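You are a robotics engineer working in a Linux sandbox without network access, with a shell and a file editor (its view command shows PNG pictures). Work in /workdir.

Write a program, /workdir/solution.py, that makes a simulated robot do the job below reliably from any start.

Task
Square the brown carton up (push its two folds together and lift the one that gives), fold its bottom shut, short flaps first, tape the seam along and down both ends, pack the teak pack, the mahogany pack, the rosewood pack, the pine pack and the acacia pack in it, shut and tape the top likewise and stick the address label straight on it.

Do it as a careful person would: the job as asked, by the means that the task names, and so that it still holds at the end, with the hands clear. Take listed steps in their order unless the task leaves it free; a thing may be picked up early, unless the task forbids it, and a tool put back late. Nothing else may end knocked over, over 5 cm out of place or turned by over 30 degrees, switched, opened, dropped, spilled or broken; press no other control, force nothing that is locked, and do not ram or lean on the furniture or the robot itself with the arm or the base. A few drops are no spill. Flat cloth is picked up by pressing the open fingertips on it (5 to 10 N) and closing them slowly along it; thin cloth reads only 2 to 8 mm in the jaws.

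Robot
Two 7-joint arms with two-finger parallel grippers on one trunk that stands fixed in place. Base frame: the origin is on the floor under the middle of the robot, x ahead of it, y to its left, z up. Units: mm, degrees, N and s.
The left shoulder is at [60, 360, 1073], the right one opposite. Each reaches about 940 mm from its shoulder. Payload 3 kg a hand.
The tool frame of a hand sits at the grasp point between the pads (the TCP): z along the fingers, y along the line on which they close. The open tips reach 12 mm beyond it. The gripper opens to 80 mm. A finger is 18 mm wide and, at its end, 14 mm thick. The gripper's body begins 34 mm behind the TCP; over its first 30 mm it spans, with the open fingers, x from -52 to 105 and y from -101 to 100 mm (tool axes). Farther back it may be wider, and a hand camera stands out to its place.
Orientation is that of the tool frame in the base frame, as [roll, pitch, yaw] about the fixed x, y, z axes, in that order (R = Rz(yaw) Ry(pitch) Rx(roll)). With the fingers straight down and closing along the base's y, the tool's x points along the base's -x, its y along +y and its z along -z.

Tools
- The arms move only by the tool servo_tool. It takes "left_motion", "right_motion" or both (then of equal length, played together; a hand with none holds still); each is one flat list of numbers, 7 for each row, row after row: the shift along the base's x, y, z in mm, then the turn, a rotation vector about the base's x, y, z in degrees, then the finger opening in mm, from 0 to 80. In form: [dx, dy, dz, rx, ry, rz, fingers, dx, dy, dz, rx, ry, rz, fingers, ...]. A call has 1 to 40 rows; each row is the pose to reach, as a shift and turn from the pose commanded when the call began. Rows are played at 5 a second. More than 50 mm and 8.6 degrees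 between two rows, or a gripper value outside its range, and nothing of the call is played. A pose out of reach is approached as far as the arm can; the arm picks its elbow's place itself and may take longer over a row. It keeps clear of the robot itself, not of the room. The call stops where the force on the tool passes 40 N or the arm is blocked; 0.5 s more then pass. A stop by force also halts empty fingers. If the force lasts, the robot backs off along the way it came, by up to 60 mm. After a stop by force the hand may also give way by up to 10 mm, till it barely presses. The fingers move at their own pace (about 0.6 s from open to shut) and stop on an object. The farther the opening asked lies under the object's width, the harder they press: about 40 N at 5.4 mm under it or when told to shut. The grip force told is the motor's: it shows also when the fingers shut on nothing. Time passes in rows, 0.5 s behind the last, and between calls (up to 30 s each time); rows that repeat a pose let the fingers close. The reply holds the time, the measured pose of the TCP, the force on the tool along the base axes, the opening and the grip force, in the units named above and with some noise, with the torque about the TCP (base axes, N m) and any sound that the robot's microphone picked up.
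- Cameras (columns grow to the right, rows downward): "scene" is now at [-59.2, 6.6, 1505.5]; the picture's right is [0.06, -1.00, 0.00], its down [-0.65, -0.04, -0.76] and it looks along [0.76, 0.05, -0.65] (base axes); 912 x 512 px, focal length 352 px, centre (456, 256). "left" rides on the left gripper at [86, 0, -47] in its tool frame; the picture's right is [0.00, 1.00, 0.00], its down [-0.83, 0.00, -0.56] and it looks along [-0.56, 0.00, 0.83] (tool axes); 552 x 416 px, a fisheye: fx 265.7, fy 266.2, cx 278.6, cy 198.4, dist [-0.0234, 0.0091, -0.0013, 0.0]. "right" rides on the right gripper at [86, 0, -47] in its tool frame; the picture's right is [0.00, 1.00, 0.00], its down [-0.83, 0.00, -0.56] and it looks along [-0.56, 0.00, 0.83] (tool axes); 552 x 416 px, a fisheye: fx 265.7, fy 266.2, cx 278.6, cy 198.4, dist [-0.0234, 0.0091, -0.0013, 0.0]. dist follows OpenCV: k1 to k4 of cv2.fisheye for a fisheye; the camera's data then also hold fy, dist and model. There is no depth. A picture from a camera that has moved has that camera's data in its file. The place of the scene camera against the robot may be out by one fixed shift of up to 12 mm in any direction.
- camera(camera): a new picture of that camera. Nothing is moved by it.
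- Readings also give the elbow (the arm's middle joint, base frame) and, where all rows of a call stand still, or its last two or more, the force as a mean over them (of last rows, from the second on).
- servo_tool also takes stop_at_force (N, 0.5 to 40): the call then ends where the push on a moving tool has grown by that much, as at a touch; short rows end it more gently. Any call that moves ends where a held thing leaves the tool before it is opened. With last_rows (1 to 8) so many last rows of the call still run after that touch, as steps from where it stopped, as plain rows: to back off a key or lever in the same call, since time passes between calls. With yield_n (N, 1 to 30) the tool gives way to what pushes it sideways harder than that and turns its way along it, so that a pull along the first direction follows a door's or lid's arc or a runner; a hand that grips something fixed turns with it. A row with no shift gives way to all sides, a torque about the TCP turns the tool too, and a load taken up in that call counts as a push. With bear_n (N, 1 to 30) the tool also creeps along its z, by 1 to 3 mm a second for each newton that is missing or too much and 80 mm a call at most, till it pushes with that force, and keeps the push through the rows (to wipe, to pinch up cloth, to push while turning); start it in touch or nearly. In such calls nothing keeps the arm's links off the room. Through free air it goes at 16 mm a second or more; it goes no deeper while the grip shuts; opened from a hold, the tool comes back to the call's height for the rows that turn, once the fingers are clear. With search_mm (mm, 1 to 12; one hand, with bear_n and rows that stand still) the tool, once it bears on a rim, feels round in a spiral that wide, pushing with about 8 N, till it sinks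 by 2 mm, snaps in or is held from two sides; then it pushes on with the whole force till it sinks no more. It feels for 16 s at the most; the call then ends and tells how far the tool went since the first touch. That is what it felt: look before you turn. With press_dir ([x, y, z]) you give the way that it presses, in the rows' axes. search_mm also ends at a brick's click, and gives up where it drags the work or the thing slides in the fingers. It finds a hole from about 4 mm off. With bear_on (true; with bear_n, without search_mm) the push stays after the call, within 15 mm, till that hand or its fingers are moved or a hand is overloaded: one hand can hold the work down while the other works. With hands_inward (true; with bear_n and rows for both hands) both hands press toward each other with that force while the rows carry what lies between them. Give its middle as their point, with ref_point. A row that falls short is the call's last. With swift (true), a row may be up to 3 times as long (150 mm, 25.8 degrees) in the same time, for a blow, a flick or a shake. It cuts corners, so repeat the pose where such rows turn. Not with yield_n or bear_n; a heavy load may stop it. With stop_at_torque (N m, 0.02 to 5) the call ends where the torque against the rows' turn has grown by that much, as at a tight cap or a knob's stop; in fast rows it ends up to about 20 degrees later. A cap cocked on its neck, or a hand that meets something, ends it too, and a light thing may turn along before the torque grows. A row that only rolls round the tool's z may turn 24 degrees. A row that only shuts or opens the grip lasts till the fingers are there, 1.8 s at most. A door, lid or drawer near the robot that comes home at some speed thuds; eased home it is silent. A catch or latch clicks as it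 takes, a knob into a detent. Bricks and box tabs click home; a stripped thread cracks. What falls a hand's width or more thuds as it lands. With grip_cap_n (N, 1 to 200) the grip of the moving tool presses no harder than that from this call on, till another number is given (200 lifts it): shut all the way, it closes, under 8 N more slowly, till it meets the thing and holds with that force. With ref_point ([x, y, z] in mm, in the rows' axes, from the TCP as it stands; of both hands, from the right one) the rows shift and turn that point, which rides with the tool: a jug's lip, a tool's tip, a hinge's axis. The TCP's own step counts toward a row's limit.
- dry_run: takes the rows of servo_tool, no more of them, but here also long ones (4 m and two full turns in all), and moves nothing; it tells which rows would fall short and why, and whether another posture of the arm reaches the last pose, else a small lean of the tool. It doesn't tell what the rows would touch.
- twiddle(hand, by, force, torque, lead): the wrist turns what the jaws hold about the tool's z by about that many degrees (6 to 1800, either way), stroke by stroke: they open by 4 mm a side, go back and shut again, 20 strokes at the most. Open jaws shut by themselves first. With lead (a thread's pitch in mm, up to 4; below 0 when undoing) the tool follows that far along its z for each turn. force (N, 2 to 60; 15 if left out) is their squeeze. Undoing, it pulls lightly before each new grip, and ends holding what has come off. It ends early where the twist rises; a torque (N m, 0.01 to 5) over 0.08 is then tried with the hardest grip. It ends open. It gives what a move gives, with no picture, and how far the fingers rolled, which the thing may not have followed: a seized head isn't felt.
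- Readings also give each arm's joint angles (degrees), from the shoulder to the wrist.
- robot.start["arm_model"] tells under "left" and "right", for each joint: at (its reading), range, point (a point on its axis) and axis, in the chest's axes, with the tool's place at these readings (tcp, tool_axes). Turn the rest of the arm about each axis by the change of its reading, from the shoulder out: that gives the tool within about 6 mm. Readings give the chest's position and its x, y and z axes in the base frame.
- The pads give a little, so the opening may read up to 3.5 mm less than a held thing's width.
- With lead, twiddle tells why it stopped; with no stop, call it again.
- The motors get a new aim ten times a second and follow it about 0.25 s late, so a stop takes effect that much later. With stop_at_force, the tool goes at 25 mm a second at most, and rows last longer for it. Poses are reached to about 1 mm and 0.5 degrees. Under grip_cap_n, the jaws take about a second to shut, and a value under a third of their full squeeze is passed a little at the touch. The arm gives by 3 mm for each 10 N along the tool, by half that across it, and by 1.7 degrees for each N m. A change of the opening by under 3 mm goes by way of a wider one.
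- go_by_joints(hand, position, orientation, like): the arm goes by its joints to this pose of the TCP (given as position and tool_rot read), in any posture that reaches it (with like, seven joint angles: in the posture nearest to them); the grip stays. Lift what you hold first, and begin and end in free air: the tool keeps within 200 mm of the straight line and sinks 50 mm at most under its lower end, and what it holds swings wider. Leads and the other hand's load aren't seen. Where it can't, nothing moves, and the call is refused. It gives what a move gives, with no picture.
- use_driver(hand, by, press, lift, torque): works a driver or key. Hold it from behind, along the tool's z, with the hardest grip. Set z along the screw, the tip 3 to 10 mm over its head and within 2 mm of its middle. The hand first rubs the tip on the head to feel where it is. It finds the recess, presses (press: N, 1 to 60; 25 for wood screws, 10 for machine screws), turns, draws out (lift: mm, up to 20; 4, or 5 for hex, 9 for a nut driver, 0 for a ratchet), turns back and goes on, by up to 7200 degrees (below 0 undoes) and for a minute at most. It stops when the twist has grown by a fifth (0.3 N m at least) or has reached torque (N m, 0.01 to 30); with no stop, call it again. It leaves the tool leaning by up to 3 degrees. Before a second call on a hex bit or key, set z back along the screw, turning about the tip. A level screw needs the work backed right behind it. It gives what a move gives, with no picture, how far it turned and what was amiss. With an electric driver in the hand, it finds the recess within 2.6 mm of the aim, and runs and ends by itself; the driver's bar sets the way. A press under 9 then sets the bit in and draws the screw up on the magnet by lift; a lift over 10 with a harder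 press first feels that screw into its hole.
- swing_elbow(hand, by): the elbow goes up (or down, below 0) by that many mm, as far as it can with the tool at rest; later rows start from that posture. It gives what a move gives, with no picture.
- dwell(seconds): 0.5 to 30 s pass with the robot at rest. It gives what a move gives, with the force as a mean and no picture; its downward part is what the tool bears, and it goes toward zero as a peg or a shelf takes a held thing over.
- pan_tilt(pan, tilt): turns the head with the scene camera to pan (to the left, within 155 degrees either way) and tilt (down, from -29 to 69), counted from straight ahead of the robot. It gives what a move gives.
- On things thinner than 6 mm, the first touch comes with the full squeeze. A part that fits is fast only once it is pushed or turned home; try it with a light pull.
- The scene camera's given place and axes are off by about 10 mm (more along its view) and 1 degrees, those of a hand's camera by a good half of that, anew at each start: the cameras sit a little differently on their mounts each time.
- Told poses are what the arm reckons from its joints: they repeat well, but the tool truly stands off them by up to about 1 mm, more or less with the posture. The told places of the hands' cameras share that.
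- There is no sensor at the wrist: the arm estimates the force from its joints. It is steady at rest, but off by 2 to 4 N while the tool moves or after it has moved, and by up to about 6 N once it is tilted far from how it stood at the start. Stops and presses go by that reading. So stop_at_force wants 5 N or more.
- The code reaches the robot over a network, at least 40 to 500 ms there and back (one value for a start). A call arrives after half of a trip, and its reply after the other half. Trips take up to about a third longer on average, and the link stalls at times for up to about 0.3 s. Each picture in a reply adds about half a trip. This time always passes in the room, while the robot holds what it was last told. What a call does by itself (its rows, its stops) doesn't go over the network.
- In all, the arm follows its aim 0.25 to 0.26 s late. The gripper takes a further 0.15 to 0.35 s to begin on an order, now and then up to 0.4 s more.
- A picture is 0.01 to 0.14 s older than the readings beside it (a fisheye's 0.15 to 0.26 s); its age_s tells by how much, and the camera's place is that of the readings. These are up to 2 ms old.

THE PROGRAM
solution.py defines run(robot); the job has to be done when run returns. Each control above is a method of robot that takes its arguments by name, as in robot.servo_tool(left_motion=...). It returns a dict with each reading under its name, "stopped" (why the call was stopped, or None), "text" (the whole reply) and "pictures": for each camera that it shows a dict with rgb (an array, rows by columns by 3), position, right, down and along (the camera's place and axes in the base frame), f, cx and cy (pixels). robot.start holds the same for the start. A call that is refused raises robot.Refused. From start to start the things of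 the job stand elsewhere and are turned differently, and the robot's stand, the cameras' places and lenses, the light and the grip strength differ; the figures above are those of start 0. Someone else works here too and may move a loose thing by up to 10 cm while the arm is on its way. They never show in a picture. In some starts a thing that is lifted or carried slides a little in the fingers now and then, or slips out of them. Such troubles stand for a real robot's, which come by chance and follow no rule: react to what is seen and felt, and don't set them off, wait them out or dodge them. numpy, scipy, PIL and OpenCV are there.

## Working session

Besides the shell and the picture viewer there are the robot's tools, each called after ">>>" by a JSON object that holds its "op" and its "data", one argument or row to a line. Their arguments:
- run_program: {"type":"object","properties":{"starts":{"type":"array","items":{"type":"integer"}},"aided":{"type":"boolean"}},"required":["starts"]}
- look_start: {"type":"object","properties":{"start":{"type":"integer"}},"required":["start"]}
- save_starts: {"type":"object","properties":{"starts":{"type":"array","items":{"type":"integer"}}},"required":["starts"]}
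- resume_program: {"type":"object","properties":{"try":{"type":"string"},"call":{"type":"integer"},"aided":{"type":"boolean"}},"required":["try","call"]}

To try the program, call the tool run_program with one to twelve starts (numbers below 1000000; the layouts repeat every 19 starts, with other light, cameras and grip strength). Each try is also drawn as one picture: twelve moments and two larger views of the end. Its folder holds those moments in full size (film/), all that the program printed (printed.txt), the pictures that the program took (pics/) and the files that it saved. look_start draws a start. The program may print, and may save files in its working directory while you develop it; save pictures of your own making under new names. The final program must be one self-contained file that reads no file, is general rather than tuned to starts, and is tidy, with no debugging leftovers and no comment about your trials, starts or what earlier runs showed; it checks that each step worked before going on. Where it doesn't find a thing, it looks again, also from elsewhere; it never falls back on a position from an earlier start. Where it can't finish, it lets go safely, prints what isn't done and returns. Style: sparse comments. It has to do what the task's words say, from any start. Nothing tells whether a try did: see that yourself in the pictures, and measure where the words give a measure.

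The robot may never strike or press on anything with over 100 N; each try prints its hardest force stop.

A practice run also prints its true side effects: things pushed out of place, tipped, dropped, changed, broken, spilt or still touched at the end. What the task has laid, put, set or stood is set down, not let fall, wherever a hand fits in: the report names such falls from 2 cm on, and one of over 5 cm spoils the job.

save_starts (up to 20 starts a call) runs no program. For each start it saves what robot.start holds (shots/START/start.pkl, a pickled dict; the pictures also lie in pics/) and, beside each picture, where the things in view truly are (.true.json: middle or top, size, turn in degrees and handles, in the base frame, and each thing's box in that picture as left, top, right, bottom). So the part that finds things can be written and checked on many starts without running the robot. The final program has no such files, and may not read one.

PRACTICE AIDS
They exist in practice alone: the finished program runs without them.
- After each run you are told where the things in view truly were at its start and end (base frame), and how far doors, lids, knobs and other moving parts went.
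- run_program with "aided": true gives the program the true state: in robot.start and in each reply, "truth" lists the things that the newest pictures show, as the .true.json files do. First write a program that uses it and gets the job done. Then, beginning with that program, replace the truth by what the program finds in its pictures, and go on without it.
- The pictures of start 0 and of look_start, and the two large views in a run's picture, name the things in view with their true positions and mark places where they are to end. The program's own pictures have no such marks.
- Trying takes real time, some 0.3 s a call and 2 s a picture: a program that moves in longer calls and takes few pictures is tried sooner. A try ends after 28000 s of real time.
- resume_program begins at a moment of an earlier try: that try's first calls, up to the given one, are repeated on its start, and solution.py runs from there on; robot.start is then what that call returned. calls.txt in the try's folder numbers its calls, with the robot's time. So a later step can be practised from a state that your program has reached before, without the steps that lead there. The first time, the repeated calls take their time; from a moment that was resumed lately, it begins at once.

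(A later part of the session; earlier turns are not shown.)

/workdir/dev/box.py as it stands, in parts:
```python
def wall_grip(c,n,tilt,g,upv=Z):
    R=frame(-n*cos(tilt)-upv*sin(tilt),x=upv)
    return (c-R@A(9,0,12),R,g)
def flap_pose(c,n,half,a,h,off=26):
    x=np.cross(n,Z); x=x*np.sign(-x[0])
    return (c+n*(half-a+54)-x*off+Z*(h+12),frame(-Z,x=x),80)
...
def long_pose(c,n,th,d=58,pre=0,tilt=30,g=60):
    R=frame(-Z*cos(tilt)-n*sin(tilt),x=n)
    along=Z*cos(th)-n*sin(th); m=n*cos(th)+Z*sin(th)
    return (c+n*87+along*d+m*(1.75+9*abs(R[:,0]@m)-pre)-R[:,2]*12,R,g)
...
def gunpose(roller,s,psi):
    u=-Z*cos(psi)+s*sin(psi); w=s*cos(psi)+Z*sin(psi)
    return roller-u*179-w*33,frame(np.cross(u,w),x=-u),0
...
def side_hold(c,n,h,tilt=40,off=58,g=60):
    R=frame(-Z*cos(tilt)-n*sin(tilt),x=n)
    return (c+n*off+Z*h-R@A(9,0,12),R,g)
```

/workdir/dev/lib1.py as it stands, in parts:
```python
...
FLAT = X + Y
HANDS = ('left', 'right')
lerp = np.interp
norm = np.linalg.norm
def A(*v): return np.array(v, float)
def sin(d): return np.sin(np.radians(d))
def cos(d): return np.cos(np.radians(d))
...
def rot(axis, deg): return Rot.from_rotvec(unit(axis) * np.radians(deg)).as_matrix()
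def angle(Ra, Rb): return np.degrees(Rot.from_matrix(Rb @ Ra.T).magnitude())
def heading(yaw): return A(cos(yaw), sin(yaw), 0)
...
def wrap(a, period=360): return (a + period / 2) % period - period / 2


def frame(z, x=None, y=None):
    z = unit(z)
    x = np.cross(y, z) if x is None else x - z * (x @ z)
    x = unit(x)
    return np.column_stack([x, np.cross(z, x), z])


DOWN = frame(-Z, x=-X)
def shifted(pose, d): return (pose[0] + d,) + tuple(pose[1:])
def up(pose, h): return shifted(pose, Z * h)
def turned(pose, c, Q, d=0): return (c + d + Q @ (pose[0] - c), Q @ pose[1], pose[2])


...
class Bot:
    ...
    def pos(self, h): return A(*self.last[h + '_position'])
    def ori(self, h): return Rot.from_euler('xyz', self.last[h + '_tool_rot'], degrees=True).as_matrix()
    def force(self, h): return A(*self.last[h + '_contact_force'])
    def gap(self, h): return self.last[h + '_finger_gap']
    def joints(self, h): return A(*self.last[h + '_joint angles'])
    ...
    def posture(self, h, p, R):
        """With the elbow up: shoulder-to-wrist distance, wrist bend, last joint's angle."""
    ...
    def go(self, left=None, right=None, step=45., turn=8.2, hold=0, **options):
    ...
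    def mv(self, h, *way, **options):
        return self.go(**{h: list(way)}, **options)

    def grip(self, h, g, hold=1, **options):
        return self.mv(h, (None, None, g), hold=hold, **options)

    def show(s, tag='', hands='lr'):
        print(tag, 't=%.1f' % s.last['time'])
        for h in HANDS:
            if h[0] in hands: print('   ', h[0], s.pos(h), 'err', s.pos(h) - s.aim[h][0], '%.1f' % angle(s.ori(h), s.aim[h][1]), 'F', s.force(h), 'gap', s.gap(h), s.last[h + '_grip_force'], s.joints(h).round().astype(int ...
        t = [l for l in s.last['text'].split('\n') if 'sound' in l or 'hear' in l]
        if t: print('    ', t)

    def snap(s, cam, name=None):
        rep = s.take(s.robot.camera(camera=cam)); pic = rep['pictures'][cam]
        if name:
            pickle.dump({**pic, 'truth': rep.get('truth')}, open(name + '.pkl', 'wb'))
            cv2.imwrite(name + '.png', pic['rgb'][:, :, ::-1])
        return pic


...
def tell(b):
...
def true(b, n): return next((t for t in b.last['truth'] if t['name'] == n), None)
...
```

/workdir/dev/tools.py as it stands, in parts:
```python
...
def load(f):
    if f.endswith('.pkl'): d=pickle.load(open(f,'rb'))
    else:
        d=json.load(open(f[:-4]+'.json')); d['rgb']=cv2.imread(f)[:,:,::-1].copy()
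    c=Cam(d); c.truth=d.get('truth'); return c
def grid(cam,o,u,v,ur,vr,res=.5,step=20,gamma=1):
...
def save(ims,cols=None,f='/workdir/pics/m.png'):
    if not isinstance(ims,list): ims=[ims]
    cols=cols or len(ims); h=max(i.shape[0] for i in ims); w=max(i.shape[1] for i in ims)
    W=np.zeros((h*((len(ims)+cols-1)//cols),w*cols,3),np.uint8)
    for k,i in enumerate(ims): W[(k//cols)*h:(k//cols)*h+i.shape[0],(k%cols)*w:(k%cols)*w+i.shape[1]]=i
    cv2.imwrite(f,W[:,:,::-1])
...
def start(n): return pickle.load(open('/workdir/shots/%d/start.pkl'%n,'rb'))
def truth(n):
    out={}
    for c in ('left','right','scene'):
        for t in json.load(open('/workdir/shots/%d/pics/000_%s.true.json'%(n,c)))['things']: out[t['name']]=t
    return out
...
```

```bash
cd /workdir/dev; cat > study.py <<'EOF'
import sys; sys.path.insert(0,'/workdir/dev')
exec(open('lib1.py').read()); exec(open('box.py').read()); exec(open('kin.py').read())
S=pickle.load(open('/workdir/shots/10/start.pkl','rb'))
class Rb: start=S
b=Bot(Rb)
def lean(tip,t,d,g=60,sx=1):
    R=frame(-Z*cos(t)-d*sin(t),x=d*sx)
    return (tip-R@A(9,0,12),R,g)
def poses(al,cx,cy,tr=25):
    s=A(-cos(al),sin(al),0); n=np.cross(-Z,s); P=[]
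    for top in (928,843):
        c=A(cx,cy,top)
        P+=[('start%d'%top,'right',gunpose(c-s*136-Z*45,s,57)),('end%d'%top,'right',gunpose(c+s*136-Z*50,s,-80)),
            ('topR%d'%top,'right',gunpose(c-s*120+Z*13,s,-10)),('topL%d'%top,'right',gunpose(c+s*120+Z*13,s,-10)),
            ('side%d'%top,'left',side_hold(c,n,0,28,68)),('short%d'%top,'right',flap_pose(c,-s,121.5,-25,56)),('short%d'%top,'left',flap_pose(c,s,121.5,-25,56)),
            ('far%d'%top,'left',long_pose(c,n,0,58,-15,20)),('near%d'%top,'right',long_pose(c,-n,0,58,-15,30)),
            ('mid%d'%top,'left',(c+n*45+Z*12,frame(-Z,x=n),80))]
    c=A(cx,cy,740)
    for sg,h in ((1,'left'),(-1,'right')):
        P+=[('roll0',h,wall_grip(c+Z*140+s*sg*145,s*sg,tr,20,-n)),('roll1',h,wall_grip(c+Z*140+s*sg*145,s*sg,tr,20,Z))]
    return P
if __name__=='__main__':
  for cx,cy in ((650,-130),(660,-50),(660,30),(660,100)):
    print('c',cx,cy)
    for k,(name,h,_) in enumerate(poses(45,cx,cy)):
        print('  %9s %s '%(name,h[0]),' | '.join('%4d %4d %4d'%b.posture(h,*poses(al,cx,cy)[k][2][:2]) for al in (35,45,55,65)))
EOF
python3 study.py
```

```text
c 650 -130
   start928 r   661   62  127 |  613   55  118 |  564   50  108 |  515   46   98
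     end928 r   324   49  -74 |  377   45  -86 |  430   43  -99 |  481   44 -112
    topR928 r   511   53   58 |  485   42   53 |  464   32   46 |  450   22   36
    topL928 r   372   34   43 |  397   23   33 |  429   16    9 |  443   17  -43
    side928 l   685   94  -96 |  714  107 -101 |  742  117 -106 |  768  121 -115
   short928 r   705  102  -44 |  682   96  -36 |  655   91  -28 |  626   87  -20
   short928 l   494   75   93 |  500   76   80 |  514   77   67 |  534   78   54
     far928 l   697  101  -96 |  729  117 -100 |  760  120 -109 |  789  122 -118
    near928 r   392   46  -61 |  368   39  -46 |  350   33  -28 |  341   29   -7
     mid928 l   680   90  -88 |  688   92  -98 |  695   94 -108 |  703   96 -118
   start843 r   679   62  124 |  631   57  113 |  583   53  102 |  533   50   92
     end843 r   346   61  -76 |  396   56  -84 |  449   52  -95 |  500   51 -106
    topR843 r   510   55   48 |  483   46   42 |  460   38   33 |  442   31   20
    topL843 r   367   43   29 |  387   33   16 |  412   28   -3 |  431   28  -26
    side843 l   683   87  -99 |  711  100 -104 |  739  111 -109 |  765  116 -118
   short843 r   694   91  -44 |  671   86  -36 |  644   82  -28 |  614   77  -20
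   short843 l   479   64   93 |  485   65   80 |  499   66   67 |  520   68   54
     far843 l   687   92  -98 |  720  110 -103 |  750  114 -112 |  779  116 -120
    near843 r   387   35  -68 |  363   27  -53 |  346   19  -33 |  337   15   -9
     mid843 l   676   82  -88 |  684   84  -98 |  692   86 -108 |  699   88 -118
      roll0 l   429   60 -119 |  419   54 -108 |  421   49  -96 |  434   48  -82
      roll1 l   450   13  -33 |  449   13   35 |  440   22   52 |  449   33   57
      roll0 r   777  126   -2 |  725  118   -3 |  669  108  -22 |  614  100  -30
      roll1 r   819  143   65 |  775  137   69 |  725  130   74 |  670  113   61
c 660 -50
   start928 r   668   55  127 |  619   49  116 |  570   43  105 |  521   40   93
     end928 r   393   43  -79 |  446   40  -93 |  497   40 -107 |  546   42 -121
    topR928 r   533   44   57 |  510   34   51 |  494   24   42 |  484   16   27
    topL928 r   425   26   39 |  454   17   25 |  481   14  -28 |  487   19  -55
    side928 l   662   93 -103 |  690  102 -109 |  717  116 -113 |  742  124 -120
   short928 r   732  112  -39 |  706  102  -31 |  678   95  -22 |  647   90  -13
   short928 l   458   74   86 |  468   74   72 |  486   75   59 |  509   76   46
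     far928 l   676   99 -103 |  708  110 -109 |  737  122 -115 |  764  124 -124
    near928 r   417   43  -51 |  397   36  -35 |  385   32  -15 |  382   31    4
     mid928 l   644   84  -94 |  652   85 -104 |  659   87 -113 |  666   88 -123
   start843 r   685   56  124 |  636   51  111 |  587   47   99 |  538   45   86
     end843 r   411   54  -79 |  463   49  -90 |  515   46 -102 |  565   46 -115
    topR843 r   532   47   47 |  508   39   39 |  489   31   27 |  474   26    9
    topL843 r   418   35   24 |  443   28    8 |  465   25  -16 |  481   28  -38
    side843 l   659   86 -106 |  687   95 -112 |  713  108 -117 |  738  118 -123
   short843 r   722  105  -39 |  696   92  -31 |  667   85  -22 |  635   80  -13
   short843 l   441   62   86 |  452   62   72 |  470   64   59 |  495   66   46
     far843 l   666   90 -105 |  697  100 -112 |  727  116 -117 |  754  118 -126
    near843 r   412   32  -57 |  393   24  -40 |  381   19  -18 |  379   18    5
     mid843 l   640   76  -94 |  648   77 -104 |  655   78 -113 |  662   80 -123
      roll0 l   384   60 -111 |  380   55 -100 |  388   53  -88 |  406   53  -75
      roll1 l   417   14    7 |  405   20   39 |  406   29   50 |  426   40   55
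      roll0 r   783  120   -2 |  728  112   -3 |  670  102  -21 |  613   93  -30
      roll1 r   831  138   69 |  783  132   73 |  730  124   77 |  672  107   65
c 660 30
   start928 r   675   48  127 |  625   42  114 |  577   37  101 |  528   35   85
     end928 r   459   37  -85 |  511   35 -101 |  560   37 -117 |  609   40 -131
    topR928 r   557   36   57 |  537   26   50 |  525   17   39 |  519   12    7
    topL928 r   477   20   35 |  510   12   11 |  522   14  -51 |  531   21  -66
    side928 l   637   92 -110 |  664  100 -116 |  690  109 -123 |  713  120 -128
   short928 r   756  111  -34 |  729  112  -25 |  698  100  -16 |  666   93   -7
   short928 l   423   72   78 |  437   73   64 |  459   74   51 |  485   75   39
     far928 l   654   98 -109 |  684  106 -116 |  712  117 -123 |  737  126 -129
    near928 r   444   40  -41 |  429   35  -23 |  422   32   -4 |  425   34   16
     mid928 l   607   79  -99 |  615   80 -109 |  622   81 -119 |  628   82 -129
   start843 r   691   49  124 |  642   44  108 |  593   41   94 |  543   41   80
     end843 r   475   46  -83 |  527   42  -97 |  577   42 -111 |  627   43 -126
    topR843 r   555   40   46 |  535   31   36 |  519   24   20 |  504   22   -4
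    topL843 r   470   29   18 |  496   23   -3 |  514   23  -30 |  528   28  -50
    side843 l   634   85 -113 |  661   93 -119 |  686  102 -126 |  709  112 -132
   short843 r   746  105  -34 |  718  102  -25 |  688   90  -16 |  655   83   -7
   short843 l   405   60   78 |  420   60   64 |  442   62   51 |  470   64   39
     far843 l   643   89 -112 |  673   97 -119 |  701  106 -126 |  726  120 -131
    near843 r   440   30  -46 |  425   24  -27 |  419   21   -4 |  422   22   18
     mid843 l   603   71  -99 |  610   72 -109 |  617   73 -119 |  624   74 -129
      roll0 l   341   61 -104 |  343   58  -93 |  357   57  -81 |  381   59  -70
      roll1 l   370   19   25 |  365   27   42 |  378   37   50 |  407   48   54
      roll0 r   786  114   -2 |  730  105   -3 |  670   95  -21 |  613   86  -30
      roll1 r   841  134   72 |  789  126   76 |  733  119   80 |  673  102   68
c 660 100
   start928 r   688   42  129 |  638   36  113 |  591   32   97 |  543   30   78
     end928 r   519   32  -91 |  569   31 -110 |  617   34 -127 |  665   39 -143
    topR928 r   585   29   58 |  569   19   50 |  559   11   37 |  545   11  -41
    topL928 r   528   14   34 |  558    9  -31 |  563   14  -65 |  575   24  -74
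    side928 l   622   93 -115 |  649  101 -122 |  673  108 -129 |  694  116 -136
   short928 r   783  111  -29 |  754  111  -21 |  722  112  -12 |  689   97   -2
   short928 l   401   72   70 |  419   72   56 |  444   73   44 |  473   74   32
     far928 l   642   98 -115 |  670  105 -122 |  697  113 -129 |  720  128 -134
    near928 r   476   40  -32 |  465   36  -14 |  462   35    4 |  469   37   23
     mid928 l   581   76 -105 |  588   77 -115 |  595   78 -124 |  601   79 -134
   start843 r   704   42  126 |  654   38  107 |  606   36   90 |  556   37   73
     end843 r   533   40  -88 |  584   37 -104 |  634   37 -121 |  683   40 -139
    topR843 r   583   33   46 |  566   25   33 |  553   19   11 |  534   20  -20
    topL843 r   521   23   13 |  545   18  -15 |  559   21  -43 |  573   28  -60
    side843 l   619   86 -119 |  645   93 -125 |  668  100 -132 |  689  108 -138
   short843 r   774  105  -29 |  744  105  -21 |  712   98  -12 |  678   88   -2
   short843 l   382   58   70 |  401   59   56 |  427   61   44 |  457   63   32
     far843 l   630   89 -117 |  659   96 -125 |  685  103 -132 |  708  112 -138
    near843 r   472   30  -36 |  462   25  -16 |  459   24    5 |  466   27   27
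     mid843 l   576   67 -105 |  583   68 -115 |  590   69 -124 |  596   70 -134
      roll0 l   312   62  -97 |  321   60  -87 |  341   61  -76 |  371   64  -66
      roll1 l   337   25   33 |  342   34   44 |  365   45   50 |  403   55   53
      roll0 r   797  108   -2 |  738   99   -3 |  678   90  -19 |  621   80  -29
      roll1 r   855  130   75 |  800  122   79 |  743  114   82 |  681   97   72
```

```bash
cd /workdir/dev; python3 - <<'EOF'
from tools import *
for n in range(19):
    T=truth(n); out=[]
    for w in ('teak','mahogany','rosewood','pine','acacia'):
        t=T.get(w+' pack')
        if not t: out.append('%-26s'%'-'); continue
        c=A(*t['centre']); dl=c[:2]-(60,360); dr=c[:2]-(60,-360)
        d=dl if np.linalg.norm(dl)<np.linalg.norm(dr) else dr
        rel=(t['yaw']-np.degrees(np.arctan2(d[1],d[0]))+90)%180-90
        out.append('%4d,%4d L%3d R%4d %3d%s'%(c[0],c[1],np.linalg.norm(dl),np.linalg.norm(dr),rel,'*' if np.linalg.norm(d)>790 else ' '))
    print('%2d'%n,' | '.join(out))
ims=[]
for n in (0,1,4,7,11,13,15,16,18):
    c=load('/workdir/shots/%d/pics/000_scene.png'%n)
    ims.append(grid(c,A(0,0,740),-Y,-X,(-800,800),(-1250,-450),res=2.6,step=200))
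save(ims,3)
EOF
grep -A12 -E "^ready" ../runs/026_start10/printed.txt | cut -c1-110
```

```text
 0  670, 475 L620 R1034  41  |  655, 333 L595 R 913  60  |  792, 330 L732 R1005 -25  |  915, 256 L861 R1053  49* |  804, 466 L751 R1111 -30 
 1  600, 557 L574 R1064  59  |  616, 440 L561 R 974   4  |  752, 439 L696 R1057  45  |  943, 470 L889 R1211 -13* |  826, 591 L800 R1221  32*
 2  594, 321 L535 R 865   9  |  711, 325 L651 R 945 -80  |  800, 383 L740 R1048 -79  |  903, 399 L843 R1134  77* |  626, 454 L573 R 991  75 
 3  639, 352 L579 R 917  -5  |  659, 476 L610 R1028 -18  |  923, 191 L879 R1023  66* |  894, 432 L837 R1150  80* |  755, 384 L695 R1018 -88 
 4  635, 435 L579 R 981  41  |  619, 256 L568 R 831  69  |  776, 222 L729 R 922  15  |  868, 345 L808 R1072  71* |  741, 386 L681 R1010  88 
 5  605, 280 L550 R 840 -77  |  594, 399 L535 R 928  33  |  734, 265 L680 R 919  23  |  894, 352 L834 R1096  53* |  697, 413 L639 R1001 -78 
 6  581, 299 L524 R 840 -87  |  701, 301 L643 R 920 -19  |  857, 191 L814 R 968 -30* |  723, 445 L668 R1042   5  |  824, 328 L764 R1028  17 
 7  601, 392 L541 R 926 -15  |  785, 446 L730 R1084  69  |  922, 576 L888 R1272  76* |  898, 431 L841 R1152 -23* |  760, 574 L731 R1167  -9 
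 8  782, 499 L735 R1122  -9  |  911, 298 L853 R1075  -5* |  922, 152 L886 R1002  75* |  615, 455 L563 R 986  71  |  727, 353 L667 R 976 -33 
 9  672, 445 L617 R1011  22  |  612, 311 L554 R 868 -62  |  846, 200 L802 R 965 -87* |  939, 395 L879 R1158  64* |  776, 380 L716 R1029  71 
10  621, 258 L570 R 834  67  |  859, 233 L809 R 995 -53* |  889, 369 L829 R1103 -49* |  882, -46 L916 R 879  37* |  605, 427 L549 R 957  67 
11  910, 169 L871 R1001  40* |  682, 279 L627 R 891  36  |  745, 131 L722 R 842  -7  |  914,-123 L981 R 886  68* |  879, 298 L821 R1050 -23*
12  598, 352 L538 R 892  39  |  794, 278 L738 R 972  77  |  913, 333 L853 R1099   5* |  878, 498 L829 R1185 -57* |  626, 533 L591 R1057  67 
13  592, 481 L545 R 995  32  |  929, 425 L871 R1171  89* |  718, 420 L660 R1020 -63  |  942, 312 L883 R1108 -83* |  678, 602 L663 R1143  33 
14  602, 220 L559 R 793  86  |  740, 256 L687 R 917  75  |  925, 171 L885 R1014  84* |  873, 297 L815 R1045 -76* |  746, 436 L690 R1050 -70 
15  632, 587 L615 R1106 -64  |  608, 383 L548 R 923 -41  |  722, 421 L664 R1023  72  |  825, 380 L765 R1064  69  |  893, 241 L841 R1027 -45*
16  574, 236 L528 R 787 -49  |  697, 392 L637 R 985 -82  |  833, 373 L773 R1065  82  |  895,  67 L884 R 937  85* |  685, 233 L637 R 861  83 
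17  595, 256 L545 R 815  -1  |  921, 215 L873 R1035  -3* |  780, 193 L739 R 907 -71  |  834, 353 L774 R1052  69  |  650, 412 L592 R 971  32 
18  602, 391 L542 R 926  64  |  682, 352 L622 R 945  86  |  773, 336 L713 R 996 -78  |  910, 178 L869 R1005 -82* |  877, 351 L817 R1083  13*
ready t=137.7
    l [665.7  18.3 995. ] err [-0.3 -0.2  0.1] 0.1 F [ 0.6 -0.3  2.5] gap 60.3 0.0 [-18  35  50 102   2  41 -6
    r [ 665.6 -196.7  995.5] err [-0.4 -0.2  0.6] 0.3 F [-0.6 -1.4  0.9] gap 60.1 0.1 [   5   17    4  110   3
15 t=139.3
    l [666.6  -2.  994.6] err [ 0.6  2.1 -0.2] 0.2 F [0.4 5.1 2.7] gap 60.3 0.6 [-15  36  48 100   1  41 -66] 
    r [ 666.4 -176.   995. ] err [ 0.4 -2.1  0.2] 0.3 F [-3.1 -7.   2.8] gap 60.1 0.1 [   6   18    5  110   3
    T: C [666.0, -2.0, 876.0] yaw -180.0 tilt 90; back B 14; back T 1; front B 14; front T 1; in [666.0, -89.0
25 t=140.9
    l [667.1 -12.2 992. ] err [1.1 3.  0. ] 0.3 F [1.5 6.3 2.7] gap 60.3 0.0 [-13  37  48  99   1  41 -65] [58
    r [ 666.6 -166.3  992. ] err [ 0.6 -3.5  0. ] 0.3 F [-1.6 -6.7  3.1] gap 59.8 0.1 [   7   18    5  110   3
    T: C [666.0, -3.0, 876.0] yaw 180.0 tilt 90; back B 23; back T 1; front B 23; front T 1; in [666.0, -89.0,
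30 t=142.3
    l [666.8 -17.8 989.5] err [ 0.8  2.7 -0.2] 0.3 F [-1.   6.7  1.1] gap 60.3 0.1 [-12  37  47  98   0  41 -6
```

View /workdir/pics/m.png

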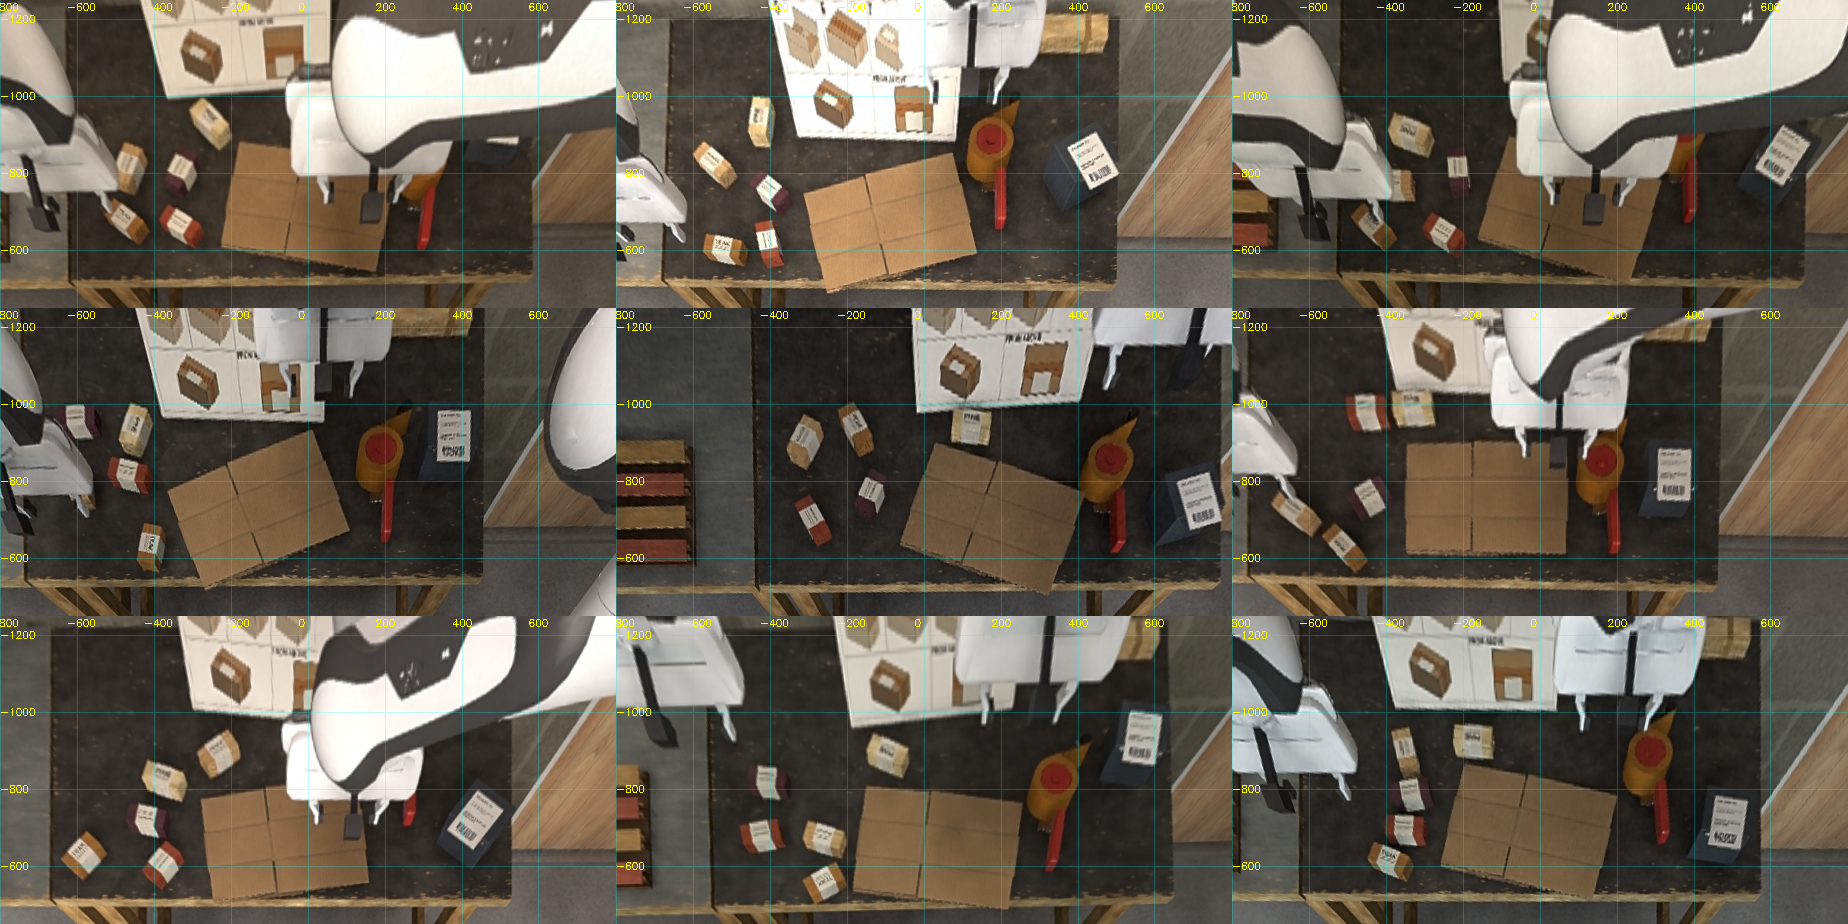

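```bash
cd /workdir
cd dev; cat > job.py <<'EOF'
TABLE = 740.
LONG, WIDE, CARD = 121.5, 87., 1.75
WORK, ROLL = 138., 110.
PARK = {'left': (A(430, 470, 1100), DOWN, 80), 'right': (A(430, -470, 1100), DOWN, 80)}
SAFE = 1080.


class Box:
    """A standing carton: its middle on the table, s along the seam to the left, n across it away from the robot."""

    def __init__(self, c, yaw, hinge):
        self.c, self.yaw, self.hinge = A(c[0], c[1], TABLE), yaw, hinge
        self.s, self.n = heading(yaw), heading(yaw - 90)
        self.rim = self.c + Z * hinge
        self.top = self.rim + Z * 5.3


BOTTOM_UP, UPRIGHT = 183., 98.2


def at_height(pose, z): return (A(pose[0][0], pose[0][1], max(z, pose[0][2])),) + tuple(pose[1:])


def over(b, h, pose, z=SAFE):
    """Up, across and down to a pose."""
    return [at_height(b.aim[h], z), at_height(pose, z), pose]


def park(b, *hands):
    b.go(**{h: [at_height(b.aim[h], SAFE), PARK[h]] for h in hands or HANDS})


def square(b, o, yaw):
    f, e = heading(yaw), heading(yaw + 90)

    def at_fold(side, a, z, tilt, g, ahead=0):
        R = frame(-Z * cos(tilt) - side * e * sin(tilt), x=side * e)
        return o + e * a + f * ahead + Z * z - R @ A(-9, 0, 12), R, g

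    def squeeze(t, pre):
        shift = 119 * (cos(2) - cos(t))
        tilt = lerp(t, [40, 58], [5, 15.5])
        return (at_fold(1, 120 + 3.5 * sin(t) - shift - pre, 1 + 18 * sin(tilt), tilt, 60),
                at_fold(-1, -121.5 - 170 * cos(t) - shift + pre, 170 * sin(t) - 1, -12, 30, -8))

    def lift(t, pre=None, down=None):
        pre = lerp(t, [12, 25, 80, 92], [7, 3, 2.5, 1]) if pre is None else pre
        down = lerp(t, [75, 88, 110, 130], [1, 7, 5, 3]) if down is None else down
        foot = -120 - 170 * (cos(13) - cos(min(t, 75)))
        rock, rise = lerp(t, [25, 75, 88, 100], [0, 12, 12, 0]), lerp(t, [25, 75, 88], [0, 12, 12])
        tilt, wall = max(5 + rise, min(t, 88) - 40), t + rock
        left = at_fold(1, foot + 240 * cos(rise) + 3.5 * sin(wall) - pre - 4 * sin(tilt), 2.6 + 240 * sin(rise), tilt, 60)
        u, v = e * cos(rock) + Z * sin(rock), Z * cos(rock) - e * sin(rock)
        R = frame(-v * cos(12) + u * sin(12), x=-f)
        touch = -3.5 * sin(wall) + (9 - 3.5 * cos(wall)) * .21 if wall < 78 else max((9 * cos(wall) - 3.5) / sin(wall), -9.2)
        corner = o + e * (foot - 170 * cos(t)) + Z * (3.5 + 170 * sin(t))
        return left, (corner + u * (touch + pre) - v * (9 + down) - R @ A(0, -30, 12), R, 60)

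    def both(pairs, **options):
        return b.go(left=[p[0] for p in pairs], right=[p[1] for p in pairs], **options)

    l, r = squeeze(2, -6)
    b.go(left=over(b, 'left', up(l, 20), 900), right=over(b, 'right', up(r, 20), 900))
    b.go(left=l, right=r, step=8)
    both([squeeze(2, 16)], step=4, hold=2); b.show('squeeze')
    both([squeeze(t, lerp(t, [4, 10, 22], [16, 9, 3])) for t in (3, 4, 5, 6, 7, 8, 10, 12, *range(14, 60, 3))], hold=1); b.show('open'); log(b)
    back = [squeeze(t, lerp(t, [10, 30], [-6, 0])) for t in range(55, 9, -4)]
    both(back + [(back[-1][0], shifted(back[-1][1], Z * 60 - e * 4))]); log(b)
    l, r = lift(13, -6, -3)
    b.go(left=[up(l, 20), l], right=[up(r, 70), up(r, 20), r], step=25)
    both([lift(t) for t in range(13, 89, 3)], hold=1); b.show('lifted'); log(b)
    l = lift(88)[0]
    b.go(left=[shifted(l, e * a + Z * z) for a, z in ((0, -15), (8, -20), (25, -15), (50, 30), (150, 160))],
         right=[lift(t)[1] for t in (90, 93, 96, 100, 100)], step=12)
    b.go(right=[lift(t)[1] for t in np.arange(100, 133, 2.5)], hold=2); b.show('over', 'r'); log(b)
    b.robot.dwell(seconds=15)
    b.go(right=[lift(t, -2, -2)[1] for t in range(130, 100, -5)] + [shifted(lift(100, -2, -2)[1], -e * 30 + Z * 4)]); log(b)
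    b.mv('right', shifted(b.aim['right'], e * 70), step=8, hold=1)
    b.mv('right', shifted(b.aim['right'], -e * 15), shifted(b.aim['right'], -e * 15 + Z * 80)); log(b)


def wall_grip(c, n, tilt, lean):
    R = frame(-n * cos(tilt) - lean * sin(tilt), x=lean)
    return c - R @ A(9, 0, 12), R, 20


def roll(b, middle, yaw, grip, tilt, to, to_yaw):
    """Takes the carton by its end walls and turns it a quarter away from the robot; middle is that of the walls."""
    s, n = heading(yaw), heading(yaw - 90)

    def hands(pre, Q=np.eye(3), d=0):
        return [turned(wall_grip(middle + grip + s * k * (123.5 - pre), s * k, tilt, -n), middle, Q, d) for k in (1, -1)]

    l, r = hands(-40)
    b.go(left=over(b, 'left', up(l, 30), 1000), right=over(b, 'right', up(r, 30), 1000))
    b.go(*hands(-15))
    b.go(*hands(7), step=6, hold=2); b.show('held'); log(b)
    rise, way = to[2] - middle[2], []
    for a in (0, 5, 15, 30, 45, 60, 75, 85, 90):
        z = lerp(a, [0, 15, 45, 75, 90], [max(860, middle[2] + 20), 905, 935, max(900, to[2] + 35), to[2] + 15])
        k = lerp(a, [15, 85], [0, 1])
        way.append(hands(7, rot(Z, (to_yaw - yaw) * k) @ rot(s, a), (to - middle) * FLAT * k + Z * (z - middle[2])))
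    b.go([w[0] for w in way], [w[1] for w in way], hold=1); b.show('rolled'); log(b)
    Q = rot(Z, to_yaw - yaw) @ rot(s, 90)
    b.go(*hands(7, Q, to - middle - Z), step=5, hold=1); b.show('down')
    b.go(*hands(-8, Q, to - middle - Z), step=5)
    l, r = hands(-40, Q, to - middle + Z * 30)
    b.go(left=[l, at_height(l, 1000)], right=[r, at_height(r, 1000)]); log(b)


def swing(b, box, c, yaw):
    """Slides the standing carton to its place by its left flap."""
    P = (box.rim + box.s * LONG + Z * 68, frame(-Z, x=box.n), 50)
    b.go(left=over(b, 'left', P, P[0][2] + 60), right=[at_height(b.aim['right'], SAFE), PARK['right']])
    b.grip('left', 0); b.show('pinch', 'l')
    P = (P[0] + Z, P[1], 0)
    b.mv('left', *[turned(P, box.c, rot(Z, (yaw - box.yaw) * t), (c - box.c) * FLAT * t) for t in np.linspace(0, 1, 10)], step=12, hold=1)
    b.grip('left', 50)
    b.mv('left', up(b.aim['left'], 60)); log(b)


def fold_short(b, box, most, wait):
    def both(path, **options):
        ways = [[(box.rim + k * box.s * (LONG - a + 54) - k * box.n * 26 + Z * (h + 12), frame(-Z, x=k * box.n), 80) for a, h in path] for k in (1, -1)]
        return b.go(*ways, **options) if not options.pop('come', 0) else b.go(*[over(b, h, w[0], box.rim[2] + 130) for h, w in zip(HANDS, ways)])

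    def touch(t):
        if t <= 90:
            d = lerp(t, [0, 90], [56, 45])
            return d * sin(t) - CARD * cos(t), d * cos(t) + CARD * sin(t)
        a = lerp(t, [90, 130, 150, 165], [45, 45, 32, 24])
        return a, CARD / sin(t) - (a - 14) * np.tan(np.radians(t - 90))

    both([(-25, 60)], come=1)
    both([(-6, 56)] + [touch(t) for t in (*range(0, 130, 6), *np.linspace(130, most, 8))], hold=2); b.show('short'); log(b)
    b.robot.dwell(seconds=wait)
    both([touch(t) for t in np.linspace(most, 90, 6)] + [(42, 20), (35, 50), (0, 120)], step=25); log(b)


def fold_long(b, box):
    def pose(k, t, pre, d=None):
        n, tilt = box.n * k, 8 if k > 0 else 35
        R = frame(-Z * cos(tilt) - n * sin(tilt), x=n)
        along, out = Z * cos(t) - n * sin(t), n * cos(t) + Z * sin(t)
        d = d or lerp(t, [0, 90], [58, 45])
        return box.rim + Z * 3.5 + n * WIDE + along * d + out * (CARD + 9 * abs(R[:, 0] @ out) - pre) - R[:, 2] * 12, R, 60

    def both(path, **options):
        return b.go(*[[pose(k, *p) for p in path] for k in (1, -1)], **options)

    b.go(*[over(b, h, pose(k, 0, -18), box.rim[2] + 135) for h, k in zip(HANDS, (1, -1))]); b.show('long ready')
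    both([(0, -5)] + [(t, 1) for t in range(0, 46, 5)], hold=1); b.show('long 45'); log(b)
    both([(t, 1) for t in range(50, 91, 5)] + [(90, 4)], hold=5); b.show('long 90'); log(b)
    both([(t, -3) for t in range(85, 36, -8)] + [(37, -25, 110)]); log(b)


def seam_hold(box, h):
    R = frame(-Z * cos(35) - box.s * sin(35), x=box.s)
    return box.top + box.s * 95 + Z * h - R @ A(9, 0, 12), R, 80


def side_hold(box, h, out=0):
    R = frame(-Z * cos(28) - box.n * sin(28), x=box.n)
    return box.top + box.n * (66 + out) + box.s * 20 + Z * h - R @ A(9, 0, 12), R, 60


def tape(b, box, gun, gun_yaw):
    s, n = box.s, box.n
    u, w = heading(gun_yaw), heading(gun_yaw - 90)
    rest = (gun - u * 38 + w * 17, frame(-Z, x=-u), 60)

    def roller(a, z, lean):
        u, w = s * sin(lean) - Z * cos(lean), s * cos(lean) + Z * sin(lean)
        return box.top + s * a + Z * z - u * 179 - w * 33, frame(n, x=-u), 0

    b.go(left=over(b, 'left', seam_hold(box, 65), box.top[2] + 130), right=over(b, 'right', up(rest, 70), box.top[2] + 130))
    b.go(left=seam_hold(box, -7), right=rest, step=10, hold=1)
    b.grip('right', 0, hold=3); b.show('gun'); log(b)
    aside = A(600, box.c[1] - 330, 1100)
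    b.mv('right', up(rest, 30)[:2], step=10)
    high = [at_height(rest, 1050)[:2], (aside, rest[1])]
    end = LONG + CARD + 13
    deep = min(52, box.top[2] - TABLE - 59)
    b.mv('right', *high, (aside, roller(0, 0, 0)[1]), roller(-end - 50, 50, 35), roller(-end - 25, -deep + 8, 57), roller(-end - 8, -deep, 57), hold=1); ft(b, 'start'); log(b)
    b.mv('right', roller(-end + 6, -deep, 57), step=3, hold=3); ft(b, 'touch')
    for z in (-35, -25, -15, -4):
        b.mv('right', roller(-end + 6, z, 57), step=4, hold=1); ft(b, 'up %d' % z)
    corner = [roller(-end + 13 - 14 * cos(a), 14 * sin(a), 57 - 67 * a / 90) for a in (0, 22, 45, 68, 90)]
    b.mv('right', *corner, roller(-end + 17, 10, -10), step=8, hold=1); ft(b, 'corner')
    b.mv('right', roller(15, 10, -10), step=8, hold=1); ft(b, 'half'); log(b)
    b.mv('left', seam_hold(box, 5), shifted(seam_hold(box, 40), s * 25), shifted(seam_hold(box, 60), s * 30 + n * 130), side_hold(box, 50, 25), side_hold(box, 8), step=30)
    b.mv('left', side_hold(box, -7), step=5, hold=1); b.show('side'); log(b)
    b.mv('right', roller(end - 18, 10, -10), step=8, hold=1); ft(b, 'edge')
    corner = [roller(end - 13 + 14 * sin(a), 14 * cos(a), -10 - 72 * a / 90) for a in (0, 22, 45, 68, 90)]
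    b.mv('right', *corner, roller(end - 5, -6, -82), step=8, hold=1); ft(b, 'round')
    b.mv('right', roller(end - 5, -50, -82), step=4, hold=2); ft(b, 'down'); log(b)
    for lean in (-60, -50, -46, -42, -38):
        b.mv('right', roller(end - 13 + max(13, -27.9 * cos(lean + 159)) - 5, -50, lean), step=10, turn=4, hold=1); ft(b, 'cut %d' % lean)
        if 'snap' in b.last['text']:
            break
    b.mv('right', roller(end + 30, -45, lean), roller(end + 40, 60, -40), step=20); ft(b, 'away'); log(b)
    b.go(left=[side_hold(box, 40, 15), at_height(side_hold(box, 40, 15), SAFE)])
    b.mv('right', shifted(roller(end + 20, 70, -30), -n * 150), (aside, roller(0, 0, -20)[1]), *high[::-1], up(rest, 25)[:2])
    b.mv('right', up(rest, 1)[:2], step=6, hold=1); ft(b, 'rest')
    b.grip('right', 60)
    park(b); log(b)
EOF
cat > aid.py <<'EOF'
def log(b, name=None):
    b.snap('scene', name); tell(b)
def ft(b,tag,h='right'):
    print(tag,'t=%.1f'%b.last['time'],b.pos(h),'err',b.pos(h)-b.aim[h][0],'%.1f'%angle(b.ori(h),b.aim[h][1]),'F',b.force(h),'T',[round(x,2) for x in b.last[h+'_torque']],'gap',b.gap(h),b.last[h+'_grip_force'],b.joints(h).round().astype(int),[l for l in b.last['text'].split('\n') if 'heard' in l])
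def thing(b, n):
    b.snap('scene'); return true(b, n)
def see_box(b, hinge):
    t = thing(b, 'brown carton inside')
    return Box(A(*t['top']), wrap(t['yaw'] - 120, 180) + 120, hinge)
def see_flat(b):
    t = thing(b, 'brown carton')
    return A(*t['centre'][:2], TABLE), wrap(t['yaw'] + 90, 180)
def see_gun(b):
    t = thing(b, 'red tape gun')
    return A(*t['centre']), t['yaw']
EOF
cat > mk.sh <<'EOF'
#!/bin/bash
cd /workdir/dev; cat lib1.py job.py aid.py $1.py > ../solution.py; python3 -m py_compile ../solution.py
EOF
chmod +x mk.sh
cat > f1.py <<'EOF'
def run(robot):
    b=Bot(robot)
    park(b)
    o,yaw=see_flat(b); gun=see_gun(b); print(o,yaw,gun)
    place=A(655,o[1]-60,TABLE)
    square(b,o,yaw)
    o2,y2=see_flat(b); print(o2,y2)
    roll(b,o2+Z*88.5-heading(y2+90)*5,y2+90,Z*52-heading(y2+90)*3,25,place+Z*137,ROLL)
    swing(b,see_box(b,BOTTOM_UP),place,WORK)
    fold_short(b,see_box(b,BOTTOM_UP),160,3)
    fold_long(b,see_box(b,BOTTOM_UP))
    tape(b,see_box(b,BOTTOM_UP),*gun)
EOF
./mk.sh f1
```

```text
(no output)
```

>>> {"op": "run_program", "data": {
  "starts": [6],
  "aided": true
}}

```text
start 6: the program crashed; ended at 3 s after 3 calls; force stops 0; side effects: none; picture: runs/036_start6/film.png
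truly, at the start (base frame, mm): brown carton middle [730.0, 15.0, 742.0], turned -90.0 degrees; teak pack middle [581.0, 299.0, 754.0], turned 86.0 degrees; brown carton inside top [685.0, 15.0, 828.0], turned -90.0 degrees; mahogany pack middle [701.0, 301.0, 754.0], turned -25.0 degrees; rosewood pack middle [857.0, 191.0, 754.0], turned 138.0 degrees; pine pack middle [723.0, 445.0, 754.0], turned -167.0 degrees; acacia pack middle [824.0, 328.0, 754.0], turned 15.0 degrees; address label middle [725.0, -515.0, 815.0], turned -90.0 degrees; brown carton back bottom flap middle [636.0, -155.0, 752.0], turned to 0.0 degrees (shut 90.0, open 0.0); brown carton right bottom flap middle [640.0, -190.0, 745.0], turned to -0.0 degrees (shut 90.0, open 0.0); brown carton back wall middle [730.0, -155.0, 752.0], turned to 178.0 degrees (shut 90.0, open 0.0); brown carton front bottom flap middle [636.0, 15.0, 742.0], turned to 0.0 degrees (shut 90.0, open 0.0); brown carton left bottom flap middle [640.0, 50.0, 749.0], turned to 0.0 degrees (shut 90.0, open 0.0); brown carton back top flap middle [824.0, -155.0, 752.0], turned to 0.0 degrees (shut 90.0, open 0.0); brown carton left wall middle [730.0, 50.0, 749.0], turned to 2.0 degrees (shut 90.0, open 0.0); red tape gun middle [744.0, -363.0, 769.0], turned 5.0 degrees
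truly, at the end (base frame, mm): brown carton middle [730.0, 15.0, 742.0], turned -90.0 degrees; teak pack middle [581.0, 299.0, 754.0], turned 86.0 degrees; brown carton inside top [685.0, 15.0, 828.0], turned -90.0 degrees; mahogany pack middle [701.0, 301.0, 754.0], turned -25.0 degrees; rosewood pack middle [857.0, 191.0, 754.0], turned 138.0 degrees; pine pack middle [723.0, 445.0, 754.0], turned -167.0 degrees; acacia pack middle [824.0, 328.0, 754.0], turned 15.0 degrees; address label middle [725.0, -515.0, 815.0], turned -90.0 degrees
truly, parts that move: brown carton back bottom flap turns from 90 (shut) to 0 (open) degrees: 0 at the start, 0 to 0 on the way, 0 at the end; brown carton right bottom flap turns from 90 (shut) to 0 (open) degrees: -0 at the start, -0 to -0 on the way, -0 at the end; brown carton back wall turns from 90 (shut) to 0 (open) degrees: 178 at the start, 178 to 178 on the way, 178 at the end; brown carton front bottom flap turns from 90 (shut) to 0 (open) degrees: 0 at the start, 0 to 0 on the way, 0 at the end; brown carton left bottom flap turns from 90 (shut) to 0 (open) degrees: 0 at the start, 0 to 0 on the way, 0 at the end; brown carton back top flap turns from 90 (shut) to 0 (open) degrees: 0 at the start, 0 to 0 on the way, 0 at the end; brown carton left wall turns from 90 (shut) to 0 (open) degrees: 2 at the start, 2 to 2 on the way, 2 at the end
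Traceback (most recent call last):
  File "solution.py", line 391, in run
    o,yaw=see_flat(b); gun=see_gun(b); print(o,yaw,gun)
                           ~~~~~~~^^^
  File "solution.py", line 387, in see_gun
    return A(*t['centre']), t['yaw']
              ~^^^^^^^^^^
TypeError: 'NoneType' object is not subscriptable
```

```bash
cd /workdir; ls runs/036_start6/pics
```

```text
000_left.json
000_left.png
000_right.json
000_right.png
000_scene.json
000_scene.png
002_scene.json
002_scene.png
003_scene.json
003_scene.png
```

View /workdir/runs/036_start6/pics/002_scene.png

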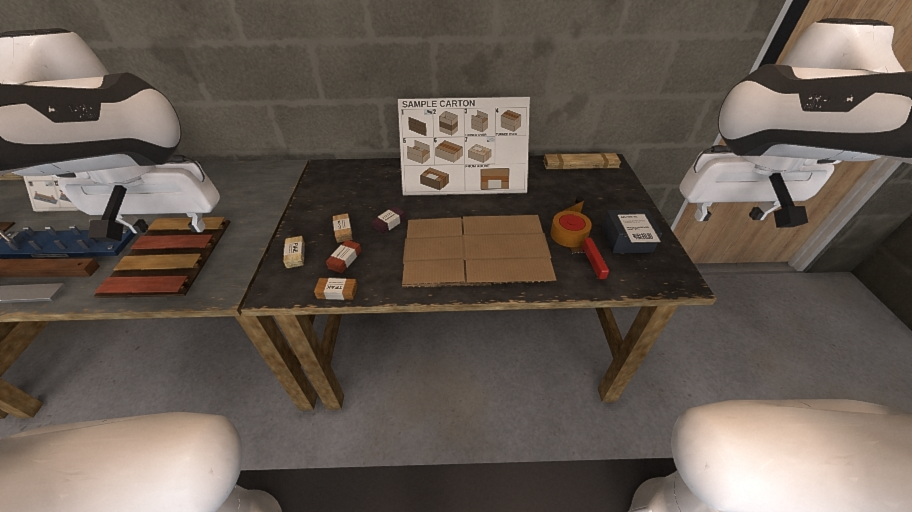

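```bash
cd /workdir/dev; python3 - <<'EOF'
s=open('aid.py').read()
s=s.replace("""    b.snap('scene'); return true(b, n)
""","""    for t in b.robot.start.get('truth') or []: SEEN.setdefault(t['name'], t)
    b.snap('scene')
    for t in b.last['truth']: SEEN[t['name']] = t
    if not true(b, n): print('   (old truth for %s)' % n)
    return SEEN[n]
SEEN = {}
""")
open('aid.py','w').write(s)
EOF
./mk.sh f1
```

```text
(no output)
```

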